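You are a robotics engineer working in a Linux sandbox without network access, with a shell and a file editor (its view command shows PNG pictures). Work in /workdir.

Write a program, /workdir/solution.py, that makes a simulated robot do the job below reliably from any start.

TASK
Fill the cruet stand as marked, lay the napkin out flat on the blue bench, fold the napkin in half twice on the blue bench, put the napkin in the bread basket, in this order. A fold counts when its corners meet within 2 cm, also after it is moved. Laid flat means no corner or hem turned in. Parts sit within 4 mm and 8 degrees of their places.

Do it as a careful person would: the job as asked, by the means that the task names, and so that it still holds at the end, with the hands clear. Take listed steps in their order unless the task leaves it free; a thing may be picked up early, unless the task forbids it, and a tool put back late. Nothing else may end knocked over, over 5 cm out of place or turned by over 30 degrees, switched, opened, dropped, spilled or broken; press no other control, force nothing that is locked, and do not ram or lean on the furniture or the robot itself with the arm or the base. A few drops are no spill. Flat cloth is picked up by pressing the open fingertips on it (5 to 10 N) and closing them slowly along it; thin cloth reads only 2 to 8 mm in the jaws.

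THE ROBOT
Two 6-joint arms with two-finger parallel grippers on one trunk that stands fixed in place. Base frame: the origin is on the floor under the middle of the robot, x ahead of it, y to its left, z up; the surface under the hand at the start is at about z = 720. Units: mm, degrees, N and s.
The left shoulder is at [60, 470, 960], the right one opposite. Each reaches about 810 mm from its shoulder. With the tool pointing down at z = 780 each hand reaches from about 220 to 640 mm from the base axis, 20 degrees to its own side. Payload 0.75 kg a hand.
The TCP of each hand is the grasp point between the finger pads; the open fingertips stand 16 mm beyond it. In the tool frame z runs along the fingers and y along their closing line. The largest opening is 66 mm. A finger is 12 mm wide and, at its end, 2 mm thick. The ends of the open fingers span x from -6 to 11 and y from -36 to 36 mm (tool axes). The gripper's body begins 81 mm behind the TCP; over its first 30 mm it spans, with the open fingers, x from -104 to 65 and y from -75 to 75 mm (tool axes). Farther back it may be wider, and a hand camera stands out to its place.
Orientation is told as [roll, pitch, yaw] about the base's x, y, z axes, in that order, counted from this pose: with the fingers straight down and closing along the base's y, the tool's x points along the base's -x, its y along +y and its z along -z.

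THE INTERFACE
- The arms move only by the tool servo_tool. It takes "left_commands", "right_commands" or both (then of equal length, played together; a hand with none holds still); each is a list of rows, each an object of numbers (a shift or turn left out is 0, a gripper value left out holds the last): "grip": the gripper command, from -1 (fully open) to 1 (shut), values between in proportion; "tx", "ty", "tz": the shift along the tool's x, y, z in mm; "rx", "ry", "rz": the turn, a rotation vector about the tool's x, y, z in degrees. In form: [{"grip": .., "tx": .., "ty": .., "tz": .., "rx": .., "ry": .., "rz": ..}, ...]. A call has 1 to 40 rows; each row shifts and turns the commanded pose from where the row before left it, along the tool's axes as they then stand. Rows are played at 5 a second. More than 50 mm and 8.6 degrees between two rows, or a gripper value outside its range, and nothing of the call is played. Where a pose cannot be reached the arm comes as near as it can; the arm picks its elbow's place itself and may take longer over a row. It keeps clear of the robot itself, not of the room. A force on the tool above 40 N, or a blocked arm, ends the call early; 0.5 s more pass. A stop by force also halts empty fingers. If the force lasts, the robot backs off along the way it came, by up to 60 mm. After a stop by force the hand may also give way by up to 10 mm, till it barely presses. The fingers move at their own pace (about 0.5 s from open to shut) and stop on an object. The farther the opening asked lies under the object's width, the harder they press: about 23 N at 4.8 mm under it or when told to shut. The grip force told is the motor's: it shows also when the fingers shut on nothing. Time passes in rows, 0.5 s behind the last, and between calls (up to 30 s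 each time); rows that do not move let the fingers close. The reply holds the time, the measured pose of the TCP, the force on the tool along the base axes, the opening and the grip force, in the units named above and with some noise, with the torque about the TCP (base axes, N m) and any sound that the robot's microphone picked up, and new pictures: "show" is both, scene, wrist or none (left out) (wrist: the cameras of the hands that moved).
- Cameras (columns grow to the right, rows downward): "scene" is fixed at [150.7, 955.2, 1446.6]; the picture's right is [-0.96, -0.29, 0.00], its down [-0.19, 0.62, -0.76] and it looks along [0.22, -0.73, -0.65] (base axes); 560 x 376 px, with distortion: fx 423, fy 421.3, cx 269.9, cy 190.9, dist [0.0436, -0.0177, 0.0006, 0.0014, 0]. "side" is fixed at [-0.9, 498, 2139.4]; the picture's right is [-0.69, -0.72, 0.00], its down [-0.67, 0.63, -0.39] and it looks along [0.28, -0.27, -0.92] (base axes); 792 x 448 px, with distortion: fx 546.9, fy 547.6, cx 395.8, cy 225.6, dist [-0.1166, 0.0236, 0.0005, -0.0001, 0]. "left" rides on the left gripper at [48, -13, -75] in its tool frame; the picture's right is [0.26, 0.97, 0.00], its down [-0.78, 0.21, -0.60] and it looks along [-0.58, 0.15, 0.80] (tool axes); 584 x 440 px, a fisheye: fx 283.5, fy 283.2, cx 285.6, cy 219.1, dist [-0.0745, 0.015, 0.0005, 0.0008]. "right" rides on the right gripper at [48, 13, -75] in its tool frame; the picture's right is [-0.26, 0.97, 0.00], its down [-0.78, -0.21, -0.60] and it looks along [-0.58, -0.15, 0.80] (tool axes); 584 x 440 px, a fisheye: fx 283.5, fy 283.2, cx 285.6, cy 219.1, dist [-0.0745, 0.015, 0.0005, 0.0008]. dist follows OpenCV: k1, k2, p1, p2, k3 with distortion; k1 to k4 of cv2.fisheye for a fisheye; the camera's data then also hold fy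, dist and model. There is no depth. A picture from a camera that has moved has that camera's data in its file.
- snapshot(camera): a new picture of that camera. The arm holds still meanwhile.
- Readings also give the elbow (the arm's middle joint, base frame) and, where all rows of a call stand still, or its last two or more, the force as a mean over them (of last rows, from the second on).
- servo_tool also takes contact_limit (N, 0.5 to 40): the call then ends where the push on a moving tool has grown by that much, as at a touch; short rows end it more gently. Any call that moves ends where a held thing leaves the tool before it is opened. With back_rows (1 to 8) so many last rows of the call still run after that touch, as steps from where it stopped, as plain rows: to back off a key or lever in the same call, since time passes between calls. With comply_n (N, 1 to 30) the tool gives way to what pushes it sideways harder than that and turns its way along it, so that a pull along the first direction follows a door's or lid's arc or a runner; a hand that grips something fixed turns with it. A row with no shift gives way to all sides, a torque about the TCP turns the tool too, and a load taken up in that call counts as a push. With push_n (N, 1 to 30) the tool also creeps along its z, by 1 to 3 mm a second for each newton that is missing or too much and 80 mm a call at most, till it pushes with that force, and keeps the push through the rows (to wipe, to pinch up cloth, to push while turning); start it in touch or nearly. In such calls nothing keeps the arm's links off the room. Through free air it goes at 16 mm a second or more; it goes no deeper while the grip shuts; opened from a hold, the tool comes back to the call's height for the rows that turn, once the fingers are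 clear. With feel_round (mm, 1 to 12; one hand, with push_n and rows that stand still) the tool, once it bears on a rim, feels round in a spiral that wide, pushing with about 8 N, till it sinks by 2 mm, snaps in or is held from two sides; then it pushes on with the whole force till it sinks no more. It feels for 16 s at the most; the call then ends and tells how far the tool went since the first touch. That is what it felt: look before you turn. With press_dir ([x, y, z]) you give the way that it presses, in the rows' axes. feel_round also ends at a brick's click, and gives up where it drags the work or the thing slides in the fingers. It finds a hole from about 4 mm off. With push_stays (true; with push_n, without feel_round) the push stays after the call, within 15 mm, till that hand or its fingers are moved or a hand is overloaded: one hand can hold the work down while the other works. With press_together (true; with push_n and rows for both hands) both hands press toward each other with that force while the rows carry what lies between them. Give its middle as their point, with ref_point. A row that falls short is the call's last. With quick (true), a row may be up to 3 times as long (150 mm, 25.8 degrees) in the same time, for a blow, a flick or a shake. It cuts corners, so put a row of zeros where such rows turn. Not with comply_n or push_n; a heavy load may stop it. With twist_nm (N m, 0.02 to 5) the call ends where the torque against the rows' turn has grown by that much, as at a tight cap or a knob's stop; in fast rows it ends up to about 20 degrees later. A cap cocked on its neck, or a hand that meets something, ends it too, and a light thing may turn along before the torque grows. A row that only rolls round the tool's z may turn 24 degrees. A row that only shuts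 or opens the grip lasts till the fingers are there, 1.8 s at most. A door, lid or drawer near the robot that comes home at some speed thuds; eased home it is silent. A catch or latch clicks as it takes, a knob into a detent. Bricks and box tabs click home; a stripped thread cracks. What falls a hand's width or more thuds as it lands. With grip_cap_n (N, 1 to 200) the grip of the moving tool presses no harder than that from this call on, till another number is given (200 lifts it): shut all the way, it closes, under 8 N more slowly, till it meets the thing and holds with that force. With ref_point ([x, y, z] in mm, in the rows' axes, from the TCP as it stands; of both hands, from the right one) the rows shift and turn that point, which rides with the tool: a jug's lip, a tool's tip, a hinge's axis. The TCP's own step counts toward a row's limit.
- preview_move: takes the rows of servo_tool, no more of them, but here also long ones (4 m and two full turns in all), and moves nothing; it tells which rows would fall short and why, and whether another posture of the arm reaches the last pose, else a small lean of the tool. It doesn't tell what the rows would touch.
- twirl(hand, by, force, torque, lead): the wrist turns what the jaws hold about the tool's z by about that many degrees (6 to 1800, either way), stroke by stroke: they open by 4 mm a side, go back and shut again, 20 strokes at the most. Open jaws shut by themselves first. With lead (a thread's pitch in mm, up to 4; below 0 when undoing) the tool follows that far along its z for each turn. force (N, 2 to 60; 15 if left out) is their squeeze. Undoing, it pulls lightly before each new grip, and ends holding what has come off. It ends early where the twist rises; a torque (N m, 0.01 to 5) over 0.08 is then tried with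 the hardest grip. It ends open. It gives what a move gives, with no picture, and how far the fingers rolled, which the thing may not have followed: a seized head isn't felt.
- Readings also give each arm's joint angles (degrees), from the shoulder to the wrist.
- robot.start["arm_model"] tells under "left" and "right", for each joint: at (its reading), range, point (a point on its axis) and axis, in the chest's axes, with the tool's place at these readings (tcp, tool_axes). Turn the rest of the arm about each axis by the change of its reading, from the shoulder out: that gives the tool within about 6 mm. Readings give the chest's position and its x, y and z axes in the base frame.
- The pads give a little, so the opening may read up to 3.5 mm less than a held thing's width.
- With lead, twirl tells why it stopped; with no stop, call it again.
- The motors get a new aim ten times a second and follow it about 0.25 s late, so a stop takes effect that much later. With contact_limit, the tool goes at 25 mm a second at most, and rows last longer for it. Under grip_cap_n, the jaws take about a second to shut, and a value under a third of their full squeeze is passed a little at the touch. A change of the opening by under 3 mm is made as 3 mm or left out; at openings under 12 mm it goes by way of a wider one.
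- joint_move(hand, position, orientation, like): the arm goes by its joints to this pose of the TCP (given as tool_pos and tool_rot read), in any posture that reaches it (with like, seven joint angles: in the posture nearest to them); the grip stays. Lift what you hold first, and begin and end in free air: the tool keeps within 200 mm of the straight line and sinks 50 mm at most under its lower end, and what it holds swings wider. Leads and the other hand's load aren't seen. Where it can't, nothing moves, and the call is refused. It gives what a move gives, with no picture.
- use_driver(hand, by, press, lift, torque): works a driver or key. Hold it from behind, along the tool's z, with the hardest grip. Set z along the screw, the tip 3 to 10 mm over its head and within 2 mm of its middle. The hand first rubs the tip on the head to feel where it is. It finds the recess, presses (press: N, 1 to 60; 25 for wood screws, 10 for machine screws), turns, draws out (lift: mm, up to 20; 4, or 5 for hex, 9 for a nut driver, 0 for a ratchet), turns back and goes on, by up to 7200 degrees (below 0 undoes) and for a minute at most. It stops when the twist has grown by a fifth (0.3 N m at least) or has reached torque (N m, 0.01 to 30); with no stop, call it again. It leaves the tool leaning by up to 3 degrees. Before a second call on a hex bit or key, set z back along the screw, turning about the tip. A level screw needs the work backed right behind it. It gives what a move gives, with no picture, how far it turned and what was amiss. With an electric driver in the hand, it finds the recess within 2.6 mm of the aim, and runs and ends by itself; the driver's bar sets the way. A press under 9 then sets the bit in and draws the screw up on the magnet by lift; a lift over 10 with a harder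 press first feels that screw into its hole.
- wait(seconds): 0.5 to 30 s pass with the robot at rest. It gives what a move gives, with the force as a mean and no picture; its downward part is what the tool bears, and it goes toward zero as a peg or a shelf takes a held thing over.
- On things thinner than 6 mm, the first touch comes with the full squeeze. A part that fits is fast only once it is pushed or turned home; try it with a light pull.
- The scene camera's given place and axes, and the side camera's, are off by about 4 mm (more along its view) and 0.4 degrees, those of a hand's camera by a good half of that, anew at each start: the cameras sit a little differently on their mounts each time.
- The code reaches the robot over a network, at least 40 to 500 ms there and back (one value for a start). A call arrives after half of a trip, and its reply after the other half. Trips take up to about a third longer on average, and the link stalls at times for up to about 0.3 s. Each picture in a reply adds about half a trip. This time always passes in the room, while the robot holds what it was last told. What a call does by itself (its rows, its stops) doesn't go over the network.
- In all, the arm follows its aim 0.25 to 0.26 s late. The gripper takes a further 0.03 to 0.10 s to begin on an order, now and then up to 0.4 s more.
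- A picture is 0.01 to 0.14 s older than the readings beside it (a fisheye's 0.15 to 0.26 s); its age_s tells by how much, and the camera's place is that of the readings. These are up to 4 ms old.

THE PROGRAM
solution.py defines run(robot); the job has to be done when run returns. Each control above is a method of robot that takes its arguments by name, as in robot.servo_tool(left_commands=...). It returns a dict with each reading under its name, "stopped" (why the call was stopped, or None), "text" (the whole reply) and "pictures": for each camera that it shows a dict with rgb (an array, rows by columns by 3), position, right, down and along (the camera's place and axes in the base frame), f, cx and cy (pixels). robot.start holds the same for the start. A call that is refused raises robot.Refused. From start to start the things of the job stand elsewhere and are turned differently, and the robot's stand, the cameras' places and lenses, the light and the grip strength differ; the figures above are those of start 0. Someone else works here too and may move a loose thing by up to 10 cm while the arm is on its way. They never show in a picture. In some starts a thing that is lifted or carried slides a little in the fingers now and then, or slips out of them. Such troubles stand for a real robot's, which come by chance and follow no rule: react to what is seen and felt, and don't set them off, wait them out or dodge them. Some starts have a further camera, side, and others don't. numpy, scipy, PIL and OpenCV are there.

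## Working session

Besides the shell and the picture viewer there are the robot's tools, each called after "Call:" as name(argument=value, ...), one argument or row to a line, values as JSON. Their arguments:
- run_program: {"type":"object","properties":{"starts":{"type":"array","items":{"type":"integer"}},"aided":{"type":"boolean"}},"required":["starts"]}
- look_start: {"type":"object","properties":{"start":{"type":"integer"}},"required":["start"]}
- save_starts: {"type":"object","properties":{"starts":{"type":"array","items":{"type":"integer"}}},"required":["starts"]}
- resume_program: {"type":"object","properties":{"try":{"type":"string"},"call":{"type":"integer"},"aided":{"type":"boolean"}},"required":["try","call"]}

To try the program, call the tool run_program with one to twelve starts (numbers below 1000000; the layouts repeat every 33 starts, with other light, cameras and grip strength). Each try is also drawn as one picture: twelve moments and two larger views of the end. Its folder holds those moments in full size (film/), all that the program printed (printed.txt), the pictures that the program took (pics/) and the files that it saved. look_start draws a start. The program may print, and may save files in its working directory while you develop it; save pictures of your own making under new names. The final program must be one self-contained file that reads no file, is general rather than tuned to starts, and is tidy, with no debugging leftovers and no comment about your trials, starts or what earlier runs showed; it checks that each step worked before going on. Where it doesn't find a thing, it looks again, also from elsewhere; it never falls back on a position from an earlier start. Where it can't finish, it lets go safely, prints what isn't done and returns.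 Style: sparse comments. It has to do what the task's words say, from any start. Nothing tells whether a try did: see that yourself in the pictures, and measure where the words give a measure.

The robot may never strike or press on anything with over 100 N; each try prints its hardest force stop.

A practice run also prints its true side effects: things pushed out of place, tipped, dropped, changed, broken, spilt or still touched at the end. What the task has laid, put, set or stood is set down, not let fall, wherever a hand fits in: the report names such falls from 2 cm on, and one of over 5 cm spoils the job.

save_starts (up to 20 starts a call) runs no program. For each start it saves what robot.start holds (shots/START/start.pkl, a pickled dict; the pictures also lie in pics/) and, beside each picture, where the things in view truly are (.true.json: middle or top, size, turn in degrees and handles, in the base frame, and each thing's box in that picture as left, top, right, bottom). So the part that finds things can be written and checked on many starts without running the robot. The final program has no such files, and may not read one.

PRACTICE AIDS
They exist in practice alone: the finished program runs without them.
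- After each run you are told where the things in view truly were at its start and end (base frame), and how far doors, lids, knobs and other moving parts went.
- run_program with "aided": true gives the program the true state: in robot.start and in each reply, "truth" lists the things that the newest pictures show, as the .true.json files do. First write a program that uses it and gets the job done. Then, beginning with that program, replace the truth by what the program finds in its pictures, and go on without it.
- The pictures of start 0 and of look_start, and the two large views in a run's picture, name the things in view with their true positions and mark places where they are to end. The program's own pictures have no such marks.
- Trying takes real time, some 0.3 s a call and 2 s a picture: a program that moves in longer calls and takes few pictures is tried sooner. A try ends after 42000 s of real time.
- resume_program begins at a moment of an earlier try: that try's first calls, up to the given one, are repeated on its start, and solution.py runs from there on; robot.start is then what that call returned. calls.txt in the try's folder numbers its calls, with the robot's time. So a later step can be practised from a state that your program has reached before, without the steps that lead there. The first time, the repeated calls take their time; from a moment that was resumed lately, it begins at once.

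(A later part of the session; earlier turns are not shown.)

```bash
cd /workdir; cat dev/parts/70_cloth.py
```

```text
# ---------------------------------------------------------------- handling the napkin

BITE = 45.0
INSET = 38.0
HANG = 285.0
HEM = 15.0
BACK = 16.0


class Hold:
    """A pinch at a point; its fingers close along a heading, which leads into the cloth."""

    def __init__(self, arm, point, inward, yaw, pitch, width=BITE):
        self.arm, self.point, self.inward = arm, np.asarray(point, float), inward
        self.yaw, self.pitch, self.width = yaw, pitch, width
        self.spin, self.last_pitch = 0, pitch
        self.shut = self.point + width / 2 * toward(inward)

    def pose(self, xy, height=0, spin=0, pitch=None):
        yaw = self.yaw + spin
        axes = tool_axes([0, self.pitch if pitch is None else pitch, yaw])
        return tipped(at_height(xy, TOUCH_Z + height), axes, yaw)

    def carried(self, xy, height, spin=0, pitch=None):
        return leaned(self.arm, self.pose(xy, height, spin, pitch))


class Lost(Exception):
    pass


class Hands:
    def __init__(self, rig, survey):
        self.rig, self.survey, self.room = rig, survey, survey.room

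    def look(self, target):
        arms = self.rig.arms
        self.rig.travel({arm: [within_reach(arm, raised(arm.goal, max(0, 930 - arm.goal[2])), 3),
                               self.survey.overview(arm, target)] for arm in arms}, 220, {arm: -1 for arm in arms})
        return [self.rig.look(arm) for arm in arms]

    def see(self, tag="look"):
        napkin = Napkin(self.look(np.array([430.0, 0])), self.room)
        self.debug(tag, napkin)
        if napkin.area:
            print("   seen %.3f" % (napkin.area / SIDE ** 2), napkin.sides.round(), "%.1f" % napkin.shear, napkin.tip_gaps.round(), np.round(napkin.dents))
        return napkin

    def level_pitches(self, arm, xy, yaw, width):
        """The tilts at which both fingertips can be set on a point, the least first."""
        for pitch in sorted(range(-42, 43, 6), key=abs):
            pose = tipped(at_height(xy, TOUCH_Z), tool_axes([0, pitch, yaw]), yaw)
            if in_reach(arm, pose, 4) and self.room.clearance(arm, pose, width) > 5:
                yield pitch

    def holds(self, arm, point, inward, width=BITE, leeway=(0,), tilts=1):
        """Possible pinches at a point, with their costs, the cheapest first."""
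        radial, found = heading(point - arm.shoulder[:2]), []
        for off, flip in itertools.product(leeway, (0, 180)):
            yaw = radial + wrap(inward + off - 90 + flip - radial)
            for pitch in itertools.islice(self.level_pitches(arm, point, yaw, width), tilts):
                cost = abs(off) + 0.7 * abs(pitch) + 0.1 * abs(yaw - radial)
                found.append((cost, Hold(arm, point, inward + off, yaw, pitch, width)))
        return sorted(found, key=lambda entry: entry[0])

    def pairs(self, options):
        """Pinches for both hands that leave each other room."""
        for pair in sorted(itertools.product(*options), key=lambda pair: pair[0][0] + pair[1][0]):
            holds = [hold for _, hold in pair]
            if between_hands(self.rig.arms, [hold.pose(hold.point) for hold in holds], holds[0].width) > 14:
                yield holds

    def touch_down(self, poses, force=7):
        """Lowers the fingertips till both bear on what is under them; returns the goals that keep them so."""
        pushes = {arm: arm.give(-(force[arm] if isinstance(force, dict) else force) * UP) for arm in poses}
        goals = {arm: pose + pushes[arm] for arm, pose in poses.items()}
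        for _ in range(6):
            self.rig.move({arm: [goal] for arm, goal in goals.items()}, 40, pressing=True)
            done = True
            for arm, pose in poses.items():
                now = arm.pose()
                held, roll = now[2] - goals[arm][2], pose[3] - now[3]
                if held < -0.6 * pushes[arm][2]:
                    goals[arm][2], done = now[2] + pushes[arm][2], False
                if abs(roll) > 0.2:
                    goals[arm][3], done = goals[arm][3] + roll, False
            if done:
                break
        return goals

    def work_jaws(self, goals, inward, width, draw=0):
        """Shuts or opens the jaws on the bench; the finger that lies toward inward stands still, or draws back."""
        travel = max(abs(width - arm.width) for arm in goals)
        done = np.r_[np.linspace(0, 1, int(travel / 4.5) + 2)[1:], 1, 1]
        paths, grips = {}, {}
        for arm, goal in goals.items():
            closing = tool_axes(goal[3:])[:, 1]
            shift = closing * np.sign(closing[:2] @ inward[arm]) * ((arm.width - width) / 2 - draw)
            paths[arm] = goal + done[:, None] * np.r_[shift, 0, 0, 0]
            grips[arm] = arm.grip + done * (grip_for(width) - arm.grip)
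        self.rig.play(paths, grips, pressing=True)

    def unload(self, arms):
        self.rig.play({arm: [raised(arm.pose(), rise) for rise in (-2, 1, 1, 1, 3)] for arm in arms}, pressing=True)

    def pinch(self, poses, inward, width):
        """Presses the open fingertips on the cloth and gathers it between them."""
        rig = self.rig
        rig.travel({arm: [within_reach(arm, raised(pose, 180) + [0, 40 * arm.side, 0, 0, 0, 0], 4), raised(pose, 60)]
                    for arm, pose in poses.items()}, 220, {arm: grip_for(width) for arm in poses})
        rig.travel({arm: [raised(pose, 12)] for arm, pose in poses.items()}, 90)
        rig.settle(list(poses), 1.5, 3)
        goals = self.touch_down(poses)
        print("touch", [(tip_of(arm.pose()) - tip_of(pose)).round(1) for arm, pose in poses.items()])
        self.work_jaws(goals, inward, 0)
        self.unload(poses)
        print("pinch", [(arm.width, tip_of(arm.pose()).round(1)) for arm in poses])

    def fits(self, holds, route, width=4):
        arms = [hold.arm for hold in holds]
        return all(all(in_reach(arm, pose, 3) and self.room.clearance(arm, pose, width) > 4 for arm, pose in zip(arms, poses))
                   and (len(arms) == 1 or between_hands(arms, poses, width) > 10) for poses in route)

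    def carry(self, holds, route, speed=150, **options):
        stopped = self.rig.move({hold.arm: poses for hold, poses in zip(holds, zip(*route))}, speed, **options)
        if stopped or min(hold.arm.width for hold in holds) < 0.6:
            print("lost", stopped, [hold.arm.width for hold in holds])
            raise Lost()

    def put_down(self):
        """Lowers whatever cloth is still held to the bench and lets go."""
        rig = self.rig
        holding = [arm for arm in rig.arms if arm.grip > 0 and arm.width > 0.6]
        for arm in rig.arms:
            if arm not in holding:
                self.survey.go(arm, self.survey.parking(arm), 66)
        routes = {}
        for arm in holding:
            tip = tip_of(arm.pose())
            xy = tip[:2] if len(holding) == 2 else np.array([400, 110 * arm.side])
            routes[arm] = [leaning(arm, at_height(np.maximum(xy, (290, -999)), z), arm.goal[5])
                           for z in (tip[2], TOUCH_Z + 25)]
        if routes:
            rig.move(routes, 120)
            rig.set_grip({arm: grip_for(40) for arm in holding})
            rig.travel({arm: [within_reach(arm, raised(arm.pose(), 70), 3)] for arm in holding})

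    def bar(self, holds, middle, span, height, across=90, share=1):
        """Poses for both hands with their fingertips on a level line, by that share turned for laying."""
        return [hold.carried(np.asarray(middle) + hold.arm.side * span / 2 * toward(across), height, share * hold.spin,
                             hold.pitch + share * (hold.last_pitch - hold.pitch)) for hold in holds]

    def lay_route(self, holds, span, way, hang=HANG):
        """From hanging to lying; it drags the hem a little where it first touches."""
        bar = lambda x, height: self.bar(holds, [x, 0], span, height)
        for last in range(590, 500, -15) if way > 0 else range(285, 340, 10):
            pitches = [next(self.level_pitches(hold.arm, [last, hold.arm.side * span / 2], hold.yaw + hold.spin, 25), None)
                       for hold in holds]
            if None in pitches:
                continue
            for hold, pitch in zip(holds, pitches):
                hold.last_pitch = pitch
            for first in range(215, 260, 15) if way > 0 else range(int(min(660, self.room.ledge[0] - 25)), 540, -15):
                route = [bar(first, hang + 15), bar(first + way * 70, hang - 28), bar(last, 30)]
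                if self.fits(holds, route):
                    return route
        return None

    def land(self, holds, poses):
        """Sets the pinched tips down moving backward, so that they trail outward, and unrolls the pinch."""
        rig = self.rig
        inward = {hold.arm: toward(hold.inward + hold.spin) for hold in holds}
        back = lambda hold, pose, by, height: hold.pose(tip_of(pose)[:2] + by * inward[hold.arm], height, hold.spin,
                                                        hold.last_pitch)
        rig.settle(list(inward), 3, 2)
        self.carry(holds, [[back(hold, pose, by, height) for hold, pose in zip(holds, poses)]
                           for by, height in ((2, 18), (BACK, 3))], 40, pressing=True)
        goals = self.touch_down({hold.arm: back(hold, pose, BACK, 0) for hold, pose in zip(holds, poses)}, 4)
        self.debug("landed")
        self.work_jaws(goals, inward, BITE + 4, BACK)
        self.unload(inward)
        rig.travel({arm: [within_reach(arm, raised(arm.pose(), 70), 3)] for arm in inward})

    def take(self, holds):
        self.pinch({hold.arm: hold.pose(hold.point) for hold in holds},
                   {hold.arm: toward(hold.inward) for hold in holds}, BITE)

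    def corner_holds(self, arm, corner, count=6):
        return self.holds(arm, corner.tip + INSET * toward(corner.inward), corner.inward,
                          leeway=(0, 15, -15, 30, -30, 45, -45))[:count]

    def plan_spread(self, corners, body):
        arms = self.rig.arms
        way = 1 if wrap(heading(body - corners[1].tip) - heading(corners[0].tip - corners[1].tip)) > 0 else -1
        for holds in itertools.islice(self.pairs(list(map(self.corner_holds, arms, corners))), 8):
            for hold, corner in zip(holds, corners):
                hold.spin = wrap(90 + 90 * way + hold.arm.side * way * 45 - corner.inward)
            if not self.lay_route(holds, 250, way):
                continue
            line, middle = holds[0].shut - holds[1].shut, (holds[0].shut + holds[1].shut) / 2
            route = [self.bar(holds, middle + f * ([420, 0] - middle), norm(line) - 6 * f, 60 + 280 * f,
                              heading(line) + f * wrap(90 - heading(line)), f) for f in np.linspace(0, 1, 5)]
            if self.fits(holds, route):
                return holds, route, way
        return None

    def stretch(self, holds, span):
        arms = self.rig.arms
        for want in np.arange(span + 6, 345, 12):
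            self.carry(holds, [self.bar(holds, [420, 0], want, 340)], 60, pressing=True)
            span = norm(tip_of(arms[0].pose()) - tip_of(arms[1].pose()))
            if want - span > 5:
                break
        print("span", span.round(), [arm.width for arm in arms])
        return span - 2

    def spread(self, holds, route, way):
        """Lifts the napkin by two tips, draws it taut between them and lays it out."""
        self.take(holds)
        self.carry(holds, route[:1], 90)
        self.carry(holds, route[1:])
        span = self.stretch(holds, norm(holds[0].shut - holds[1].shut))
        lay = self.lay_route(holds, span, way)
        if lay is None:
            raise Lost()
        self.carry(holds, [[raised(pose, 30) for pose in lay[0]], lay[0]])
        self.rig.settle(self.rig.arms, 4, 2)
        self.debug("start")
        self.carry(holds, lay[1:], 120)
        self.debug("laid")
        self.land(holds, lay[-1])

    def plan_trail(self, corner):
        options = sorted((entry for arm in self.rig.arms for entry in self.corner_holds(arm, corner)), key=lambda entry: entry[0])
        for _, hold in options:
            side = hold.arm.side
            first = np.array([290.0, -150 * side])
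            for last in np.array([[570, 220], [570, 180], [570, 140], [520, 140]]) * [1, side]:
                hold.spin = wrap(heading(first - last) - hold.inward)
                hold.last_pitch = next(self.level_pitches(hold.arm, last, hold.yaw + hold.spin, 50), None)
                if hold.last_pitch is None:
                    continue
                above = np.array([400.0, 0])
                route = [[hold.carried(hold.shut, 60)], [hold.carried(hold.shut + 0.5 * (above - hold.shut), 300)],
                         [hold.carried(above, 450, hold.spin / 2, 0)], [hold.carried(first, 440, hold.spin, 0)],
                         [hold.carried(first + 0.2 * (last - first), 340, hold.spin, 0)],
                         [hold.carried(last, 30, hold.spin, hold.last_pitch)]]
                if self.fits([hold], route):
                    return [hold], route
        return None

    def trail(self, holds, route):
        """Lifts the napkin by one tip till it hangs, and draws it out across the bench."""
        self.survey.park(self.rig.other(holds[0].arm))
        self.take(holds)
        self.carry(holds, route[:1], 90)
        self.carry(holds, route[1:4])
        self.debug("start")
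        self.carry(holds, route[4:], 130)
        self.land(holds, route[-1])

    def open_out(self, napkin, last):
        """One step toward a flat napkin; last holds the points where the step before let go."""
        def worth(corner):
            trailing = min([norm(corner.tip - point) for point in last], default=0) > 200
            return np.clip(corner.trueness, 0, 0.8) + 0.3 * (corner.opening < 105) + 0.3 * trailing

        corners = sorted(napkin.corners, key=worth, reverse=True)
        pairs = [pair for pair in itertools.permutations(corners[:6], 2) if 150 < norm(pair[0].tip - pair[1].tip) < 350]
        pairs.sort(key=lambda pair: -sum(map(worth, pair)) - norm(pair[0].tip - pair[1].tip) / 600
                   + abs(wrap(heading(pair[0].tip - pair[1].tip) - 90)) / 600)
        for pair in pairs if last or napkin.area > 0.4 * SIDE ** 2 else ():
            plan = self.plan_spread(pair, napkin.middle)
            if plan:
                print("spread", [(c.tip.round().tolist(), round(c.trueness, 2)) for c in pair], plan[2],
                      [(round(h.inward - c.inward), h.pitch, round(h.spin)) for h, c in zip(plan[0], pair)])
                self.spread(*plan)
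                return [tip_of(arm.goal)[:2] for arm in self.rig.arms]
        for corner in corners:
            plan = self.plan_trail(corner)
            if plan:
                print("trail", corner.tip.round(), round(corner.trueness, 2), plan[0][0].arm.name)
                self.trail(*plan)
                return [tip_of(plan[0][0].arm.goal)[:2]]
        raise Unfinished("the napkin lies where it cannot be picked up")

    def touches(self, arm, points, beside=None):
        """Ways to lead the shut fingertips through points on the bench, the most upright first."""
        radial, found = heading(np.mean(points, 0) - arm.shoulder[:2]), []
        leans = [np.zeros(3)] + [np.r_[tilt * toward(radial + 90 + way), 0]
                                 for tilt in (10, 20, 30, 40) for way in range(0, 360, 45)]
        for yaw in radial + np.array([0, 45, -45, 90, -90, 135, -135]):
            route, cost = [], 0.1 * abs(yaw - radial)
            for xy in points:
                for lean in leans:
                    pose = tipped(at_height(xy, TOUCH_Z), turn(lean) @ tool_axes([0, 0, yaw]), yaw)
                    if in_reach(arm, pose, 4) and self.room.clearance(arm, pose, 4) > 5 and (
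                            beside is None or between_hands((arm, self.rig.other(arm)), (pose, beside), 4) > 15):
                        route.append(pose)
                        cost += norm(lean) / len(points)
                        break
            if len(route) == len(points):
                found.append((cost, np.array(route)))
        return sorted(found, key=lambda entry: entry[0])

    def bear_down(self, poses, forces):
        """Sets shut fingertips on the bench; returns by how much each goal lies off its pose."""
        rig = self.rig
        rig.travel({arm: [within_reach(arm, raised(pose, 130) + [0, 40 * arm.side, 0, 0, 0, 0], 4), raised(pose, 14)]
                    for arm, pose in poses.items()},
                   200, {arm: 1 for arm in poses})
        rig.settle(list(poses), 3, 2)
        goals = self.touch_down(poses, forces)
        return {arm: goals[arm] - pose for arm, pose in poses.items()}

    def stroke(self, tracks, force=4):
        """Draws the cloth along the bench under shut fingertips, through each hand's points."""
        rig = self.rig
        routes = {arm: self.touches(arm, points)[0][1] for arm, points in tracks.items()}
        offsets = self.bear_down({arm: route[0] for arm, route in routes.items()}, force)
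        starts = {arm: tip_of(arm.pose()) - tip_of(route[0]) for arm, route in routes.items()}
        rig.move({arm: route[1:] + offsets[arm] for arm, route in routes.items()}, 50, pressing=True)
        for _ in range(2):
            lags = {arm: (tip_of(route[-1]) + starts[arm] - tip_of(arm.pose()))[:2] for arm, route in routes.items()}
            print("lags", list(lags.values()))
            if max(map(norm, lags.values())) > 2:
                rig.move({arm: [arm.goal + np.r_[np.clip(lags[arm], -5, 5), 0, 0, 0, 0]] for arm in routes}, 50, pressing=True)
        self.unload(routes)
        rig.travel({arm: [within_reach(arm, raised(arm.pose(), 70), 3)] for arm in routes})

    def free(self, middle, across, length, depth, margin=3):
        """Whether a rectangle of bench is clear; its length runs along across."""
        local = box_surface((-length / 2, length / 2), (-depth / 2, depth / 2), (0, 0), 20)
        points = local @ about_z(across).T + at_height(middle, BENCH_Z + 10)
        return self.room.gap(points).min() > margin and points[:, 0].min() > self.room.front

    def fold_route(self, holds, end, across, ahead, drag):
        """Lifts a ridge till both halves hang, and lays them down behind it."""
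        line, middle = holds[0].point - holds[1].point, (holds[0].point + holds[1].point) / 2
        span, hang = norm(line), SIDE / 2 - holds[0].width / 2
        start = end - (hang + drag) * ahead
        if not self.free((start + end) / 2 + 10 * ahead, across, span + 2 * HEM, hang + drag + 20):
            return None
        for hold in holds:
            hold.spin = across - heading(line)
        bar = lambda at, height, share=1: self.bar(holds, at, span, height, across - (1 - share) * holds[0].spin, share)
        route = [bar(middle, 50, 0), bar(middle, hang + 45, 0)]
        route += [bar(middle + f * (start - middle), hang + 45, f) for f in (0.25, 0.5, 0.75, 1)]
        route += [bar(start, hang + 18), bar(start + (drag + 20) * ahead, hang - 25), bar(end - 10 * ahead, 20), bar(end, 8)]
        route += [bar(end + 25 * ahead, 11), bar(end + 25 * ahead, 70)]
        return route if self.fits(holds, route[::-1][:2], 22) and self.fits(holds, route[::-1][2:]) else None

    def plan_fold(self, points, width, places):
        line = heading(points[0] - points[1])
        options = [self.holds(arm, point, line + 90, width, tilts=9) for arm, point in zip(self.rig.arms, points)]
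        pairs, kinds = [], set()
        for holds in self.pairs(options):
            kind = tuple(round(hold.yaw) for hold in holds)
            if kind not in kinds:
                kinds.add(kind)
                pairs.append(holds)
        for place, holds in itertools.product(places, pairs):
            route = self.fold_route(holds, *place)
            if route:
                print("fold", place, [(round(h.yaw), h.pitch) for h in holds])
                return holds, route
        return None

    def fold(self, holds, route):
        rig, arms = self.rig, self.rig.arms
        self.pinch({hold.arm: hold.pose(hold.point) for hold in holds}, {arm: np.zeros(2) for arm in arms}, holds[0].width)
        self.carry(holds, route[:2], 80)
        print([arm.width for arm in arms])
        self.carry(holds, route[2:7], 120)
        rig.settle(arms, 3, 2)
        self.debug("start")
        self.carry(holds, route[7:10], 90)
        self.debug("laid")
        rig.set_grip({arm: grip_for(22) for arm in arms}, 2)
        rig.travel(dict(zip(arms, zip(*route[10:]))), 80)

    def first_places(self):
        places = [(abs(side) + 0.5 * abs(x - 400) + 3 * tilt + 2 * (60 - drag) + 0.3 * abs(side), x, side, tilt, far, drag)
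                  for x in range(370, 461, 15) for side in range(-60, 91, 15) for tilt in (5, 15, 25, 35) for far in (1, -1)
                  for drag in (60, 40, 25)]
        for _, x, side, tilt, far, drag in sorted(places):
            across = 90 - far * (90 - tilt)
            ahead = toward(90 + far * tilt)
            yield np.array([x, side]) + 60 * ahead, across, ahead, drag

    def second_places(self):
        for drag, x, y in itertools.product((60, 40), (290, 305), (0, -20, 20, -40, 40, -60, 60)):
            yield np.array([x, y]), 90, toward(180), drag

    def square_up(self, napkin):
        """Draws out the shorter diagonal of a sheared napkin."""
        ends = min((napkin.frame[::2], napkin.frame[1::2]), key=lambda ends: norm(ends[0] - ends[1]))
        ends = ends[np.argsort(-ends[:, 1])]
        tracks = {}
        for arm, end, way in zip(self.rig.arms, ends, unit(ends - ends[::-1])):
            start = end - max(45, (275 - end[0]) / max(-way[0], 0.5)) * way
            tracks[arm] = [start, start + 1.7 * abs(napkin.shear) * way]
        print("square up")
        self.stroke(tracks, 5)

    def flatten(self):
        last, strokes = [], 0
        for step in range(30):
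            napkin = self.see()
            try:
                if not napkin.is_flat() or strokes == 3:
                    last, strokes = self.open_out(napkin, last), 0
                elif abs(napkin.shear) > 1.3:
                    strokes += 1
                    self.square_up(napkin)
                else:
                    return napkin
            except Lost:
                self.put_down()
        raise Unfinished("the napkin could not be laid flat")

    def halve(self, napkin, times):
        plan = self.plan_fold(napkin.midline(HEM, 14 if times == 1 else 3), 66, self.first_places() if times == 1 else self.second_places())
        if plan is None:
            raise Lost()
        self.fold(*plan)
        return self.see("fold%d" % times)

    def stow(self, napkin):
        """Pinches all four layers at the loose corners, which lie far and right, and lays them in the basket."""
        rig, arm, basket, width = self.rig, self.rig.right, self.room.basket, 52
        first = np.argmax(napkin.frame @ [1, -1])
        corner, far, _, near = np.roll(napkin.frame, -first, 0)
        inward, along = toward(heading(far - corner) + 90), unit(far - corner)
        point = corner + 26 * along + (width / 2 - 8) * inward
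        hold = self.holds(arm, point, heading(inward), width)[0][1]
        pose = hold.pose(point)
        pose = tipped(tip_of(pose), turn(3.3 * np.cross(at_height(inward, 0), UP)) @ tool_axes(pose[3:]), pose[5])
        self.survey.park(rig.left)
        self.pinch({arm: pose}, {arm: inward}, width)
        hold.spin = wrap(basket[2] + 180 - hold.inward)
        diagonal = unit(napkin.middle - corner)
        inside = lambda x, y: basket[:2] + about_z(basket[2])[:2, :2] @ [x, y]
        at = lambda xy, height, share=1: [hold.carried(xy, height, share * hold.spin, 0)]
        self.carry([hold], [at(hold.shut, 22, 0)], 60)
        print("layers", arm.width)
        self.carry([hold], [at(hold.shut + 40 * diagonal, 97, 0), at(hold.shut + 80 * diagonal, 232, 0)], 100)
        self.carry([hold], [at(inside(-67, 67), 232)], 130)
        rig.wait(1)
        self.debug("over")
        self.carry([hold], [at(inside(-67, 67), 197), at(inside(-25, 25), 157), at(inside(46, -62), 26)], 90)
        goals = self.touch_down({arm: at(inside(46, -62), 11)[0]}, 3)
        self.work_jaws(goals, {arm: toward(basket[2] + 180)}, 28)
        self.unload([arm])
        rig.travel({arm: [raised(arm.goal, 70)]}, 80)

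    def see_stowed(self):
        arm, basket = self.rig.right, self.room.basket
        views = [self.survey.see(arm, viewpoint(arm, at_height(basket, BASKET_FLOOR), basket[2], 5, 330))]
        napkin = Napkin(views, self.room, BASKET_FLOOR + 6)
        self.debug("stowed", napkin)
        print("   seen %.3f" % (napkin.area / SIDE ** 2), napkin.sides.round(), "%.1f" % napkin.shear, napkin.tip_gaps.round(), np.round(napkin.dents))
        return napkin
```

```bash
cd /workdir; cat dev/parts/60_napkin.py; cat dev/parts/30_room.py
```

```text
# ---------------------------------------------------------------- seeing the napkin

SIDE = 330.0
CHECK = 29.3  # the period of the checks; the napkin's midlines are borders between stripes


def hues(rgb):
    """Redness against green, and warmth against blue."""
    r, g, b = np.moveaxis(rgb, -1, 0) + 4
    return (r - g) / (r + g), (r - b) / (r + b), (g - b) / (g + b)


def spread_out(values, known, sigma):
    """Fills a raster from its known cells."""
    known = known.astype(np.float32)
    blur = lambda image: cv2.GaussianBlur(image, (0, 0), sigma)
    return (blur(values * known) + 1e-3 * np.median(values[known > 0])) / (blur(known) + 1e-3)


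def cloth_in(view, grid, room, z):
    """For each cell: whether this picture shows cloth there, and whether it shows the cell at all."""
    points = at_height(grid.points, z)
    pixels = view.project(points)
    rgb = sample(smooth(view, 0.5), pixels)
    hidden = room.hidden(view, 4)
    paint_hull(hidden, view, on_stand(room.stand, box_surface((-85, 85), (-70, 70), (-26, 0), 200)))
    shown = (sample(hidden, pixels, 1) == 0) & (room.before_ledge(points) > 6) & (points[..., 0] > room.front + 3)
    red, warm, yellow = hues(rgb)
    checks = shown & (red > 0.24) & (yellow < 0.4 * red) & (rgb[..., 0] > 45)
    checks = cv2.morphologyEx(checks.astype(np.uint8), cv2.MORPH_OPEN, disc(2 / grid.step))
    if checks.sum() * grid.step ** 2 < 200:
        return np.zeros(grid.shape, bool), shown, red
    distance = ndimage.distance_transform_edt(checks == 0) * grid.step
    near = shown & (distance < 18) & (warm > -0.08)
    whites = near & (red < np.percentile(red[near], 25))
    white, tint = np.median(warm[whites]), np.median(yellow[whites])
    bench = spread_out(warm, shown & (distance > 30) & (warm < white - 0.03), 12 / grid.step)
    cloth = shown & (distance < 45) & (warm > (white + bench) / 2) & (yellow < tint + 0.06 + 0.3 * np.maximum(red, 0))
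    return cloth, shown, red


class Corner:
    """A tip of the outline; trueness tells how well it and its checks match a flat corner of the napkin."""

    def __init__(self, napkin, index):
        outline = napkin.outline
        self.tip = outline[index]
        near = napkin.inner[norm(napkin.inner - self.tip) < 55]
        self.inward = heading(near.mean(0) - self.tip)
        self.opening = len(near) * 9 / (np.pi * 55 ** 2) * 360
        fits = [self.match(napkin, self.inward + turned) for turned in range(-16, 17, 4)]
        self.trueness, point, inward = max(fits, key=lambda fit: fit[0])
        if self.trueness > 0.55:
            self.tip, self.inward = point, inward

    def match(self, napkin, inward):
        axes = np.array([toward(inward - 45), toward(inward + 45)])
        steps = np.arange(-27, 80, 2.0)
        points = self.tip + np.stack(np.meshgrid(steps, steps, indexing="ij"), -1) @ axes
        cloth, red = (napkin.grid.read(image, points) for image in (napkin.mask.astype(np.float32), napkin.red))
        u, v = np.meshgrid(*[np.arange(-15, 64, 2.0)] * 2, indexing="ij")
        inside = ((u > 0) & (v > 0)).astype(np.float32)
        total = lambda image, weight: cv2.matchTemplate(image, weight.astype(np.float32), cv2.TM_CCORR)
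        wrong = (inside.sum() - total(cloth, inside) + total(cloth, 1 - inside)) / inside.sum()
        spread = np.sqrt(np.maximum(total(red ** 2, inside) - total(red, inside) ** 2 / inside.sum(), 1e-3))
        checks = sum(np.abs(total(red, unit((inside * np.sin(2 * np.pi * (w - SIDE / 2) / CHECK)).ravel()).reshape(u.shape)))
                     for w in (u, v)) / spread / np.sqrt(2)
        score = checks - 2 * wrong
        cell = np.array(np.unravel_index(np.argmax(score), score.shape))
        return score.max(), self.tip + (2 * cell - 12) @ axes, inward


class Napkin:
    """The napkin's outline on the bench, from pictures taken at different places."""

    def __init__(self, views, room, z=BENCH_Z + 3):
        self.grid = grid = Grid((150, -560), (780, 480), 1.0)
        self.views = views
        masks, shown, reds = map(np.array, zip(*(cloth_in(view, grid, room, z) for view in views)))
        mask = (masks.any(0) & (masks | ~shown).all(0)).astype(np.uint8)
        mask = cv2.morphologyEx(cv2.morphologyEx(mask, cv2.MORPH_CLOSE, disc(2)), cv2.MORPH_OPEN, disc(2))
        contours = cv2.findContours(mask, cv2.RETR_EXTERNAL, cv2.CHAIN_APPROX_NONE)[0]
        self.area = max(map(cv2.contourArea, contours), default=0)
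        if self.area:
            contour = max(contours, key=cv2.contourArea)
            self.mask = cv2.drawContours(np.zeros_like(mask), [contour], 0, 1, -1)
            self.outline = grid.point(contour[:, 0, ::-1])
            self.inner = grid.points[::3, ::3][self.mask[::3, ::3] > 0]
            self.middle = self.inner.mean(0)
            nearness = shown / np.array([norm(at_height(grid.points, z) - view.position) ** 6 for view in views])
            self.red = ((reds * nearness).sum(0) / (nearness.sum(0) + 1e-30)).astype(np.float32)

    def corners(self):
        kernel = disc(28).astype(np.float32)
        filled = self.grid.read(cv2.filter2D(self.mask.astype(np.float32), -1, kernel / kernel.sum()), self.outline)
        tips = (filled < 0.42) & (filled <= ndimage.minimum_filter1d(filled, 61, mode="wrap"))
        return [Corner(self, index) for index in np.flatnonzero(tips & ~np.roll(tips, 1))]

    def frame(self):
        """The corners of the four straight lines that bound the outline best, counterclockwise."""
        box = cv2.boxPoints(cv2.minAreaRect(self.outline.astype(np.float32))).astype(float)
        box = box[np.argsort([heading(point - self.middle) for point in box])]
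        for _ in range(3):
            lines = []
            for a, b in zip(box, np.roll(box, -1, 0)):
                along, across = (self.outline - a) @ unit(b - a), (self.outline - a) @ toward(heading(b - a) + 90)
                near = (np.abs(along - norm(b - a) / 2) < norm(b - a) / 2 - 15) & (np.abs(across) < 30)
                if near.sum() < 20:
                    return box
                *way, x, y = cv2.fitLine(self.outline[near].astype(np.float32), cv2.DIST_L2, 0, 0.01, 0.01).ravel()
                lines.append([way[1], -way[0], way[0] * y - way[1] * x])
            meets = np.cross(np.roll(lines, 1, 0), lines)
            box = meets[:, :2] / meets[:, 2:]
        return box

    @property
    def sides(self):
        return norm(np.roll(self.frame, -1, 0) - self.frame)

    @property
    def shear(self):
        a, b, c, d = self.frame
        return np.degrees(np.arcsin(unit(b - a + c - d) @ unit(d - a + c - b)))

    @property
    def tip_gaps(self):
        return norm(self.outline[:, None] - self.frame).min(0)

    @property
    def dents(self):
        """How far the outline strays inside and outside its frame."""
        depths = [cv2.pointPolygonTest(self.frame.astype(np.float32), tuple(map(float, point)), True) for point in self.outline[::3]]
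        return max(depths), -min(depths)

    def is_flat(self):
        return (self.area > 0.985 * SIDE ** 2 and SIDE - 7 < self.sides.min() and self.sides.max() < SIDE + 12
                and self.tip_gaps.max() < 10 and max(self.dents) < 9)

    def is_folded(self, times):
        sides = np.sort(self.sides)
        wanted = SIDE / np.array([2, 2, times, times])
        return np.abs(sides - wanted).max() < 25 and self.area > 0.9 * SIDE ** 2 / 2 ** times

    def stripes(self, point, way):
        """The stripes that cross a line through a point, as a wave's amplitude and phase there."""
        along, across = np.arange(-58, 58.1, 2.0), np.arange(-12, 18, 2.0)
        inward = toward(heading(way) + 90)
        inward *= np.sign(inward @ (self.middle - point))
        profile = self.grid.read(self.red, point + along[:, None, None] * way + across[:, None] * inward).mean(1)
        return np.sum((profile - profile.mean()) * np.hanning(len(along)) * np.exp(2j * np.pi * along / CHECK))

    def midline(self, inset, most):
        """Points on the line that halves the napkin, inside its left and its right edge, told by the checks."""
        first = np.argmax(self.frame[:, 1] + np.roll(self.frame[:, 1], -1))
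        a, b, c, d = np.roll(self.frame, -first, 0)
        ends, ways = np.array([a + b, c + d]) / 2, unit(np.array([b - a, c - d]))
        points = ends + inset * unit(ends[::-1] - ends)
        waves = np.array([self.stripes(point, way) for point, way in zip(points, ways)])
        shifts = np.angle(waves * -1j * np.sign(waves.sum().imag)) / (2 * np.pi) * CHECK
        print("midline", shifts, np.abs(waves))
        return points + np.clip(shifts, -most, most)[:, None] * ways


# ---------------------------------------------------------------- clearance

TIP = 16.0
TOUCH_Z = BENCH_Z + 3
DECK_EDGE, DECK_TOP = 181.0, 838.0
BASKET_HALF, BASKET_FLOOR, BASKET_RIM = 125.0, BENCH_Z + 6, BENCH_Z + 30


def box_surface(x, y, z, step):
    axes = [np.linspace(a, b, int(abs(b - a) / step) + 2) for a, b in (x, y, z)]
    points = np.stack(np.meshgrid(*axes, indexing="ij"), -1)
    inner = np.zeros(points.shape[:3], bool)
    inner[1:-1, 1:-1, 1:-1] = True
    return points[~inner]


@functools.lru_cache(None)
def hand_shape(side, width):
    """Points on the gripper in the tool frame."""
    parts = [box_surface((-28, 25), (-75, 75), (-97, -72), 14),
             box_surface((25, 65), (-26 * side, 0), (-92, -68), 14),
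             box_surface((-117, -40), (-28, 28), (-137, -93), 16),
             box_surface((-40, 25), (-25, 25), (-225, -97), 20)]
    for sign, z in itertools.product((1, -1), np.linspace(-72, TIP, 12)):
        low, high, thick = (np.interp(z, (-72, -50, -25, 0, TIP), values)
                            for values in ((-28, -24, -17, -8, -6), (28, 28, 20, 13, 11), (24, 22, 15, 8, 3)))
        parts.append([[x, sign * (width / 2 + y), z] for x in np.linspace(low, high, 4) for y in (0, thick)])
    return np.vstack(parts)


def hand_points(arm, pose, width):
    return hand_shape(arm.side, int(width)) @ tool_axes(pose[3:]).T + pose[:3]


def link_points(arm, pose):
    """Points along the middles of the forearm and the upper arm."""
    q = arm.posture(pose)[0] + arm.errors[:6]
    elbow = arm.shoulder + arm.upper * (about_z(-arm.side * q[0]) @ about_y(q[1] + arm.crank))[:, 2]
    wrist = pose[:3] - arm.hand * tool_axes(pose[3:])[:, 2]
    return np.vstack([np.linspace(wrist, elbow, 12), np.linspace(elbow, arm.shoulder, 8)[1:5]])


def outside(*depths):
    """The distance from a solid, given how far a point lies beyond each of its perpendicular bounds."""
    return (np.sqrt(sum(np.maximum(depth, 0) ** 2 for depth in depths))
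            + np.minimum(functools.reduce(np.maximum, depths), 0))


def from_post(points, xy, radius, top):
    return outside(norm(points[..., :2] - xy[:2]) - radius, points[..., 2] - top)


def from_block(points, place, half, top):
    local = np.abs((points[..., :2] - place[:2]) @ about_z(place[2])[:2, :2]) - half
    return outside(local[..., 0], local[..., 1], points[..., 2] - top)


def from_stand(points, stand):
    local = (points - on_stand(stand, np.r_[HANDLE, 0])) @ about_z(stand[2])
    ring = outside(np.abs(local[..., 0]) - 3, norm(local[..., 1:] - [0, HANDLE_TOP - 21 - STAND_TOP]) - 22)
    return np.minimum.reduce([from_block(points, stand, STAND_HALF, STAND_TOP), ring,
                              from_post(points, on_stand(stand, np.r_[HANDLE, 0]), 4, HANDLE_TOP - 20)])


class Room:
    """What is known to stand on and around the bench."""

    def __init__(self, calibration):
        self.calibration = calibration
        self.ledge, self.basket, self.loose, self.seated = None, None, {}, []

    @property
    def stand(self):
        return self.calibration.stand

    def seat(self, cruet, stand=None):
        return at_height(on_stand(self.stand if stand is None else stand, cruet.well), WELL_FLOOR)

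    def feet(self, stand=None):
        return {**self.loose, **{cruet: self.seat(cruet, stand) for cruet in self.seated}}

    def hidden(self, view, margin=6, but=None, stand=None):
        """Where a picture shows fingers or cruets."""
        mask = blind(view, margin)
        for cruet, foot in self.feet(stand).items():
            for rings in cruet.rings(2) if cruet is not but else ():
                points = rings + foot
                points[:, 2] = np.maximum(points[:, 2], STAND_TOP if cruet in self.seated else 0)
                paint_hull(mask, view, points)
        return mask

    @property
    def front(self):
        return max(self.ledge[0] - 540, DECK_EDGE)

    def before_ledge(self, points):
        return self.ledge[0] + self.ledge[1] * points[..., 1] - points[..., 0]

    def gap(self, points, without=()):
        """How far each point is from the nearest thing, the bench's top aside."""
        x, z = points[..., 0], points[..., 2]
        gaps = [outside(x - DECK_EDGE, z - DECK_TOP, DECK_TOP - 52 - z)]
        if self.ledge:
            gaps.append(self.before_ledge(points) - 4 + 0.6 * np.maximum(z - BENCH_Z - 60, 0))
        if self.basket is not None and "basket" not in without:
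            gaps.append(np.maximum(from_block(points, self.basket, BASKET_HALF, BASKET_RIM),
                                   -from_block(points, self.basket, BASKET_HALF - 14, 2000)))
        if "stand" not in without:
            gaps.append(from_stand(points, self.stand))
        for cruet, foot in self.feet().items():
            if cruet not in without:
                apart = norm(points[..., :2] - foot[:2])
                gaps += [outside(apart - radius, z - foot[2] - top) for radius, top in cruet.steps]
        return np.minimum.reduce(gaps)

    def clearance(self, arm, pose, width, without=()):
        points = hand_points(arm, pose, width)
        body = points[(points - pose[:3]) @ tool_axes(pose[3:])[:, 2] < -25]
        return min(self.gap(points, without).min(), body[:, 2].min() - BENCH_Z,
                   self.gap(link_points(arm, pose), without).min() - 30)


def between_hands(arms, poses, width):
    clouds = [(hand_points(arm, pose, width), link_points(arm, pose)) for arm, pose in zip(arms, poses)]
    return min(cKDTree(a).query(b)[0].min() - 30 * (i + j) - 4
               for (i, a), (j, b) in itertools.product(enumerate(clouds[0]), enumerate(clouds[1])))


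def tip_of(pose):
    return pose[:3] + TIP * tool_axes(pose[3:])[:, 2]


def tipped(tip, axes, yaw):
    """The pose with the fingertips at a point, its yaw near the given one."""
    angles = tool_angles(axes)
    angles[2] = yaw + wrap(angles[2] - yaw)
    return np.r_[tip - TIP * axes[:, 2], angles]


def leaned(arm, pose, spare=14):
    """The pose, leaning outward about the fingertips as far as the reach asks."""
    tip, axes = tip_of(pose), tool_axes(pose[3:])
    hinge = np.cross(unit(np.r_[tip[:2] - arm.shoulder[:2], 0]), UP)
    best = (-999, pose)
    for tilt in range(0, 46 if tip[2] < BENCH_Z + 60 else 76, 3):
        moved = tipped(tip, turn(tilt * hinge) @ axes, pose[5])
        room = arm.posture(moved)[1]
        if room > (spare if tip[2] > BENCH_Z + 120 else 5):
            return moved
        best = max(best, (room - tilt / 10, moved), key=lambda entry: entry[0])
    return best[1]


def leaning(arm, tip, yaw):
    return leaned(arm, tipped(tip, tool_axes([0, 0, yaw]), yaw))
```

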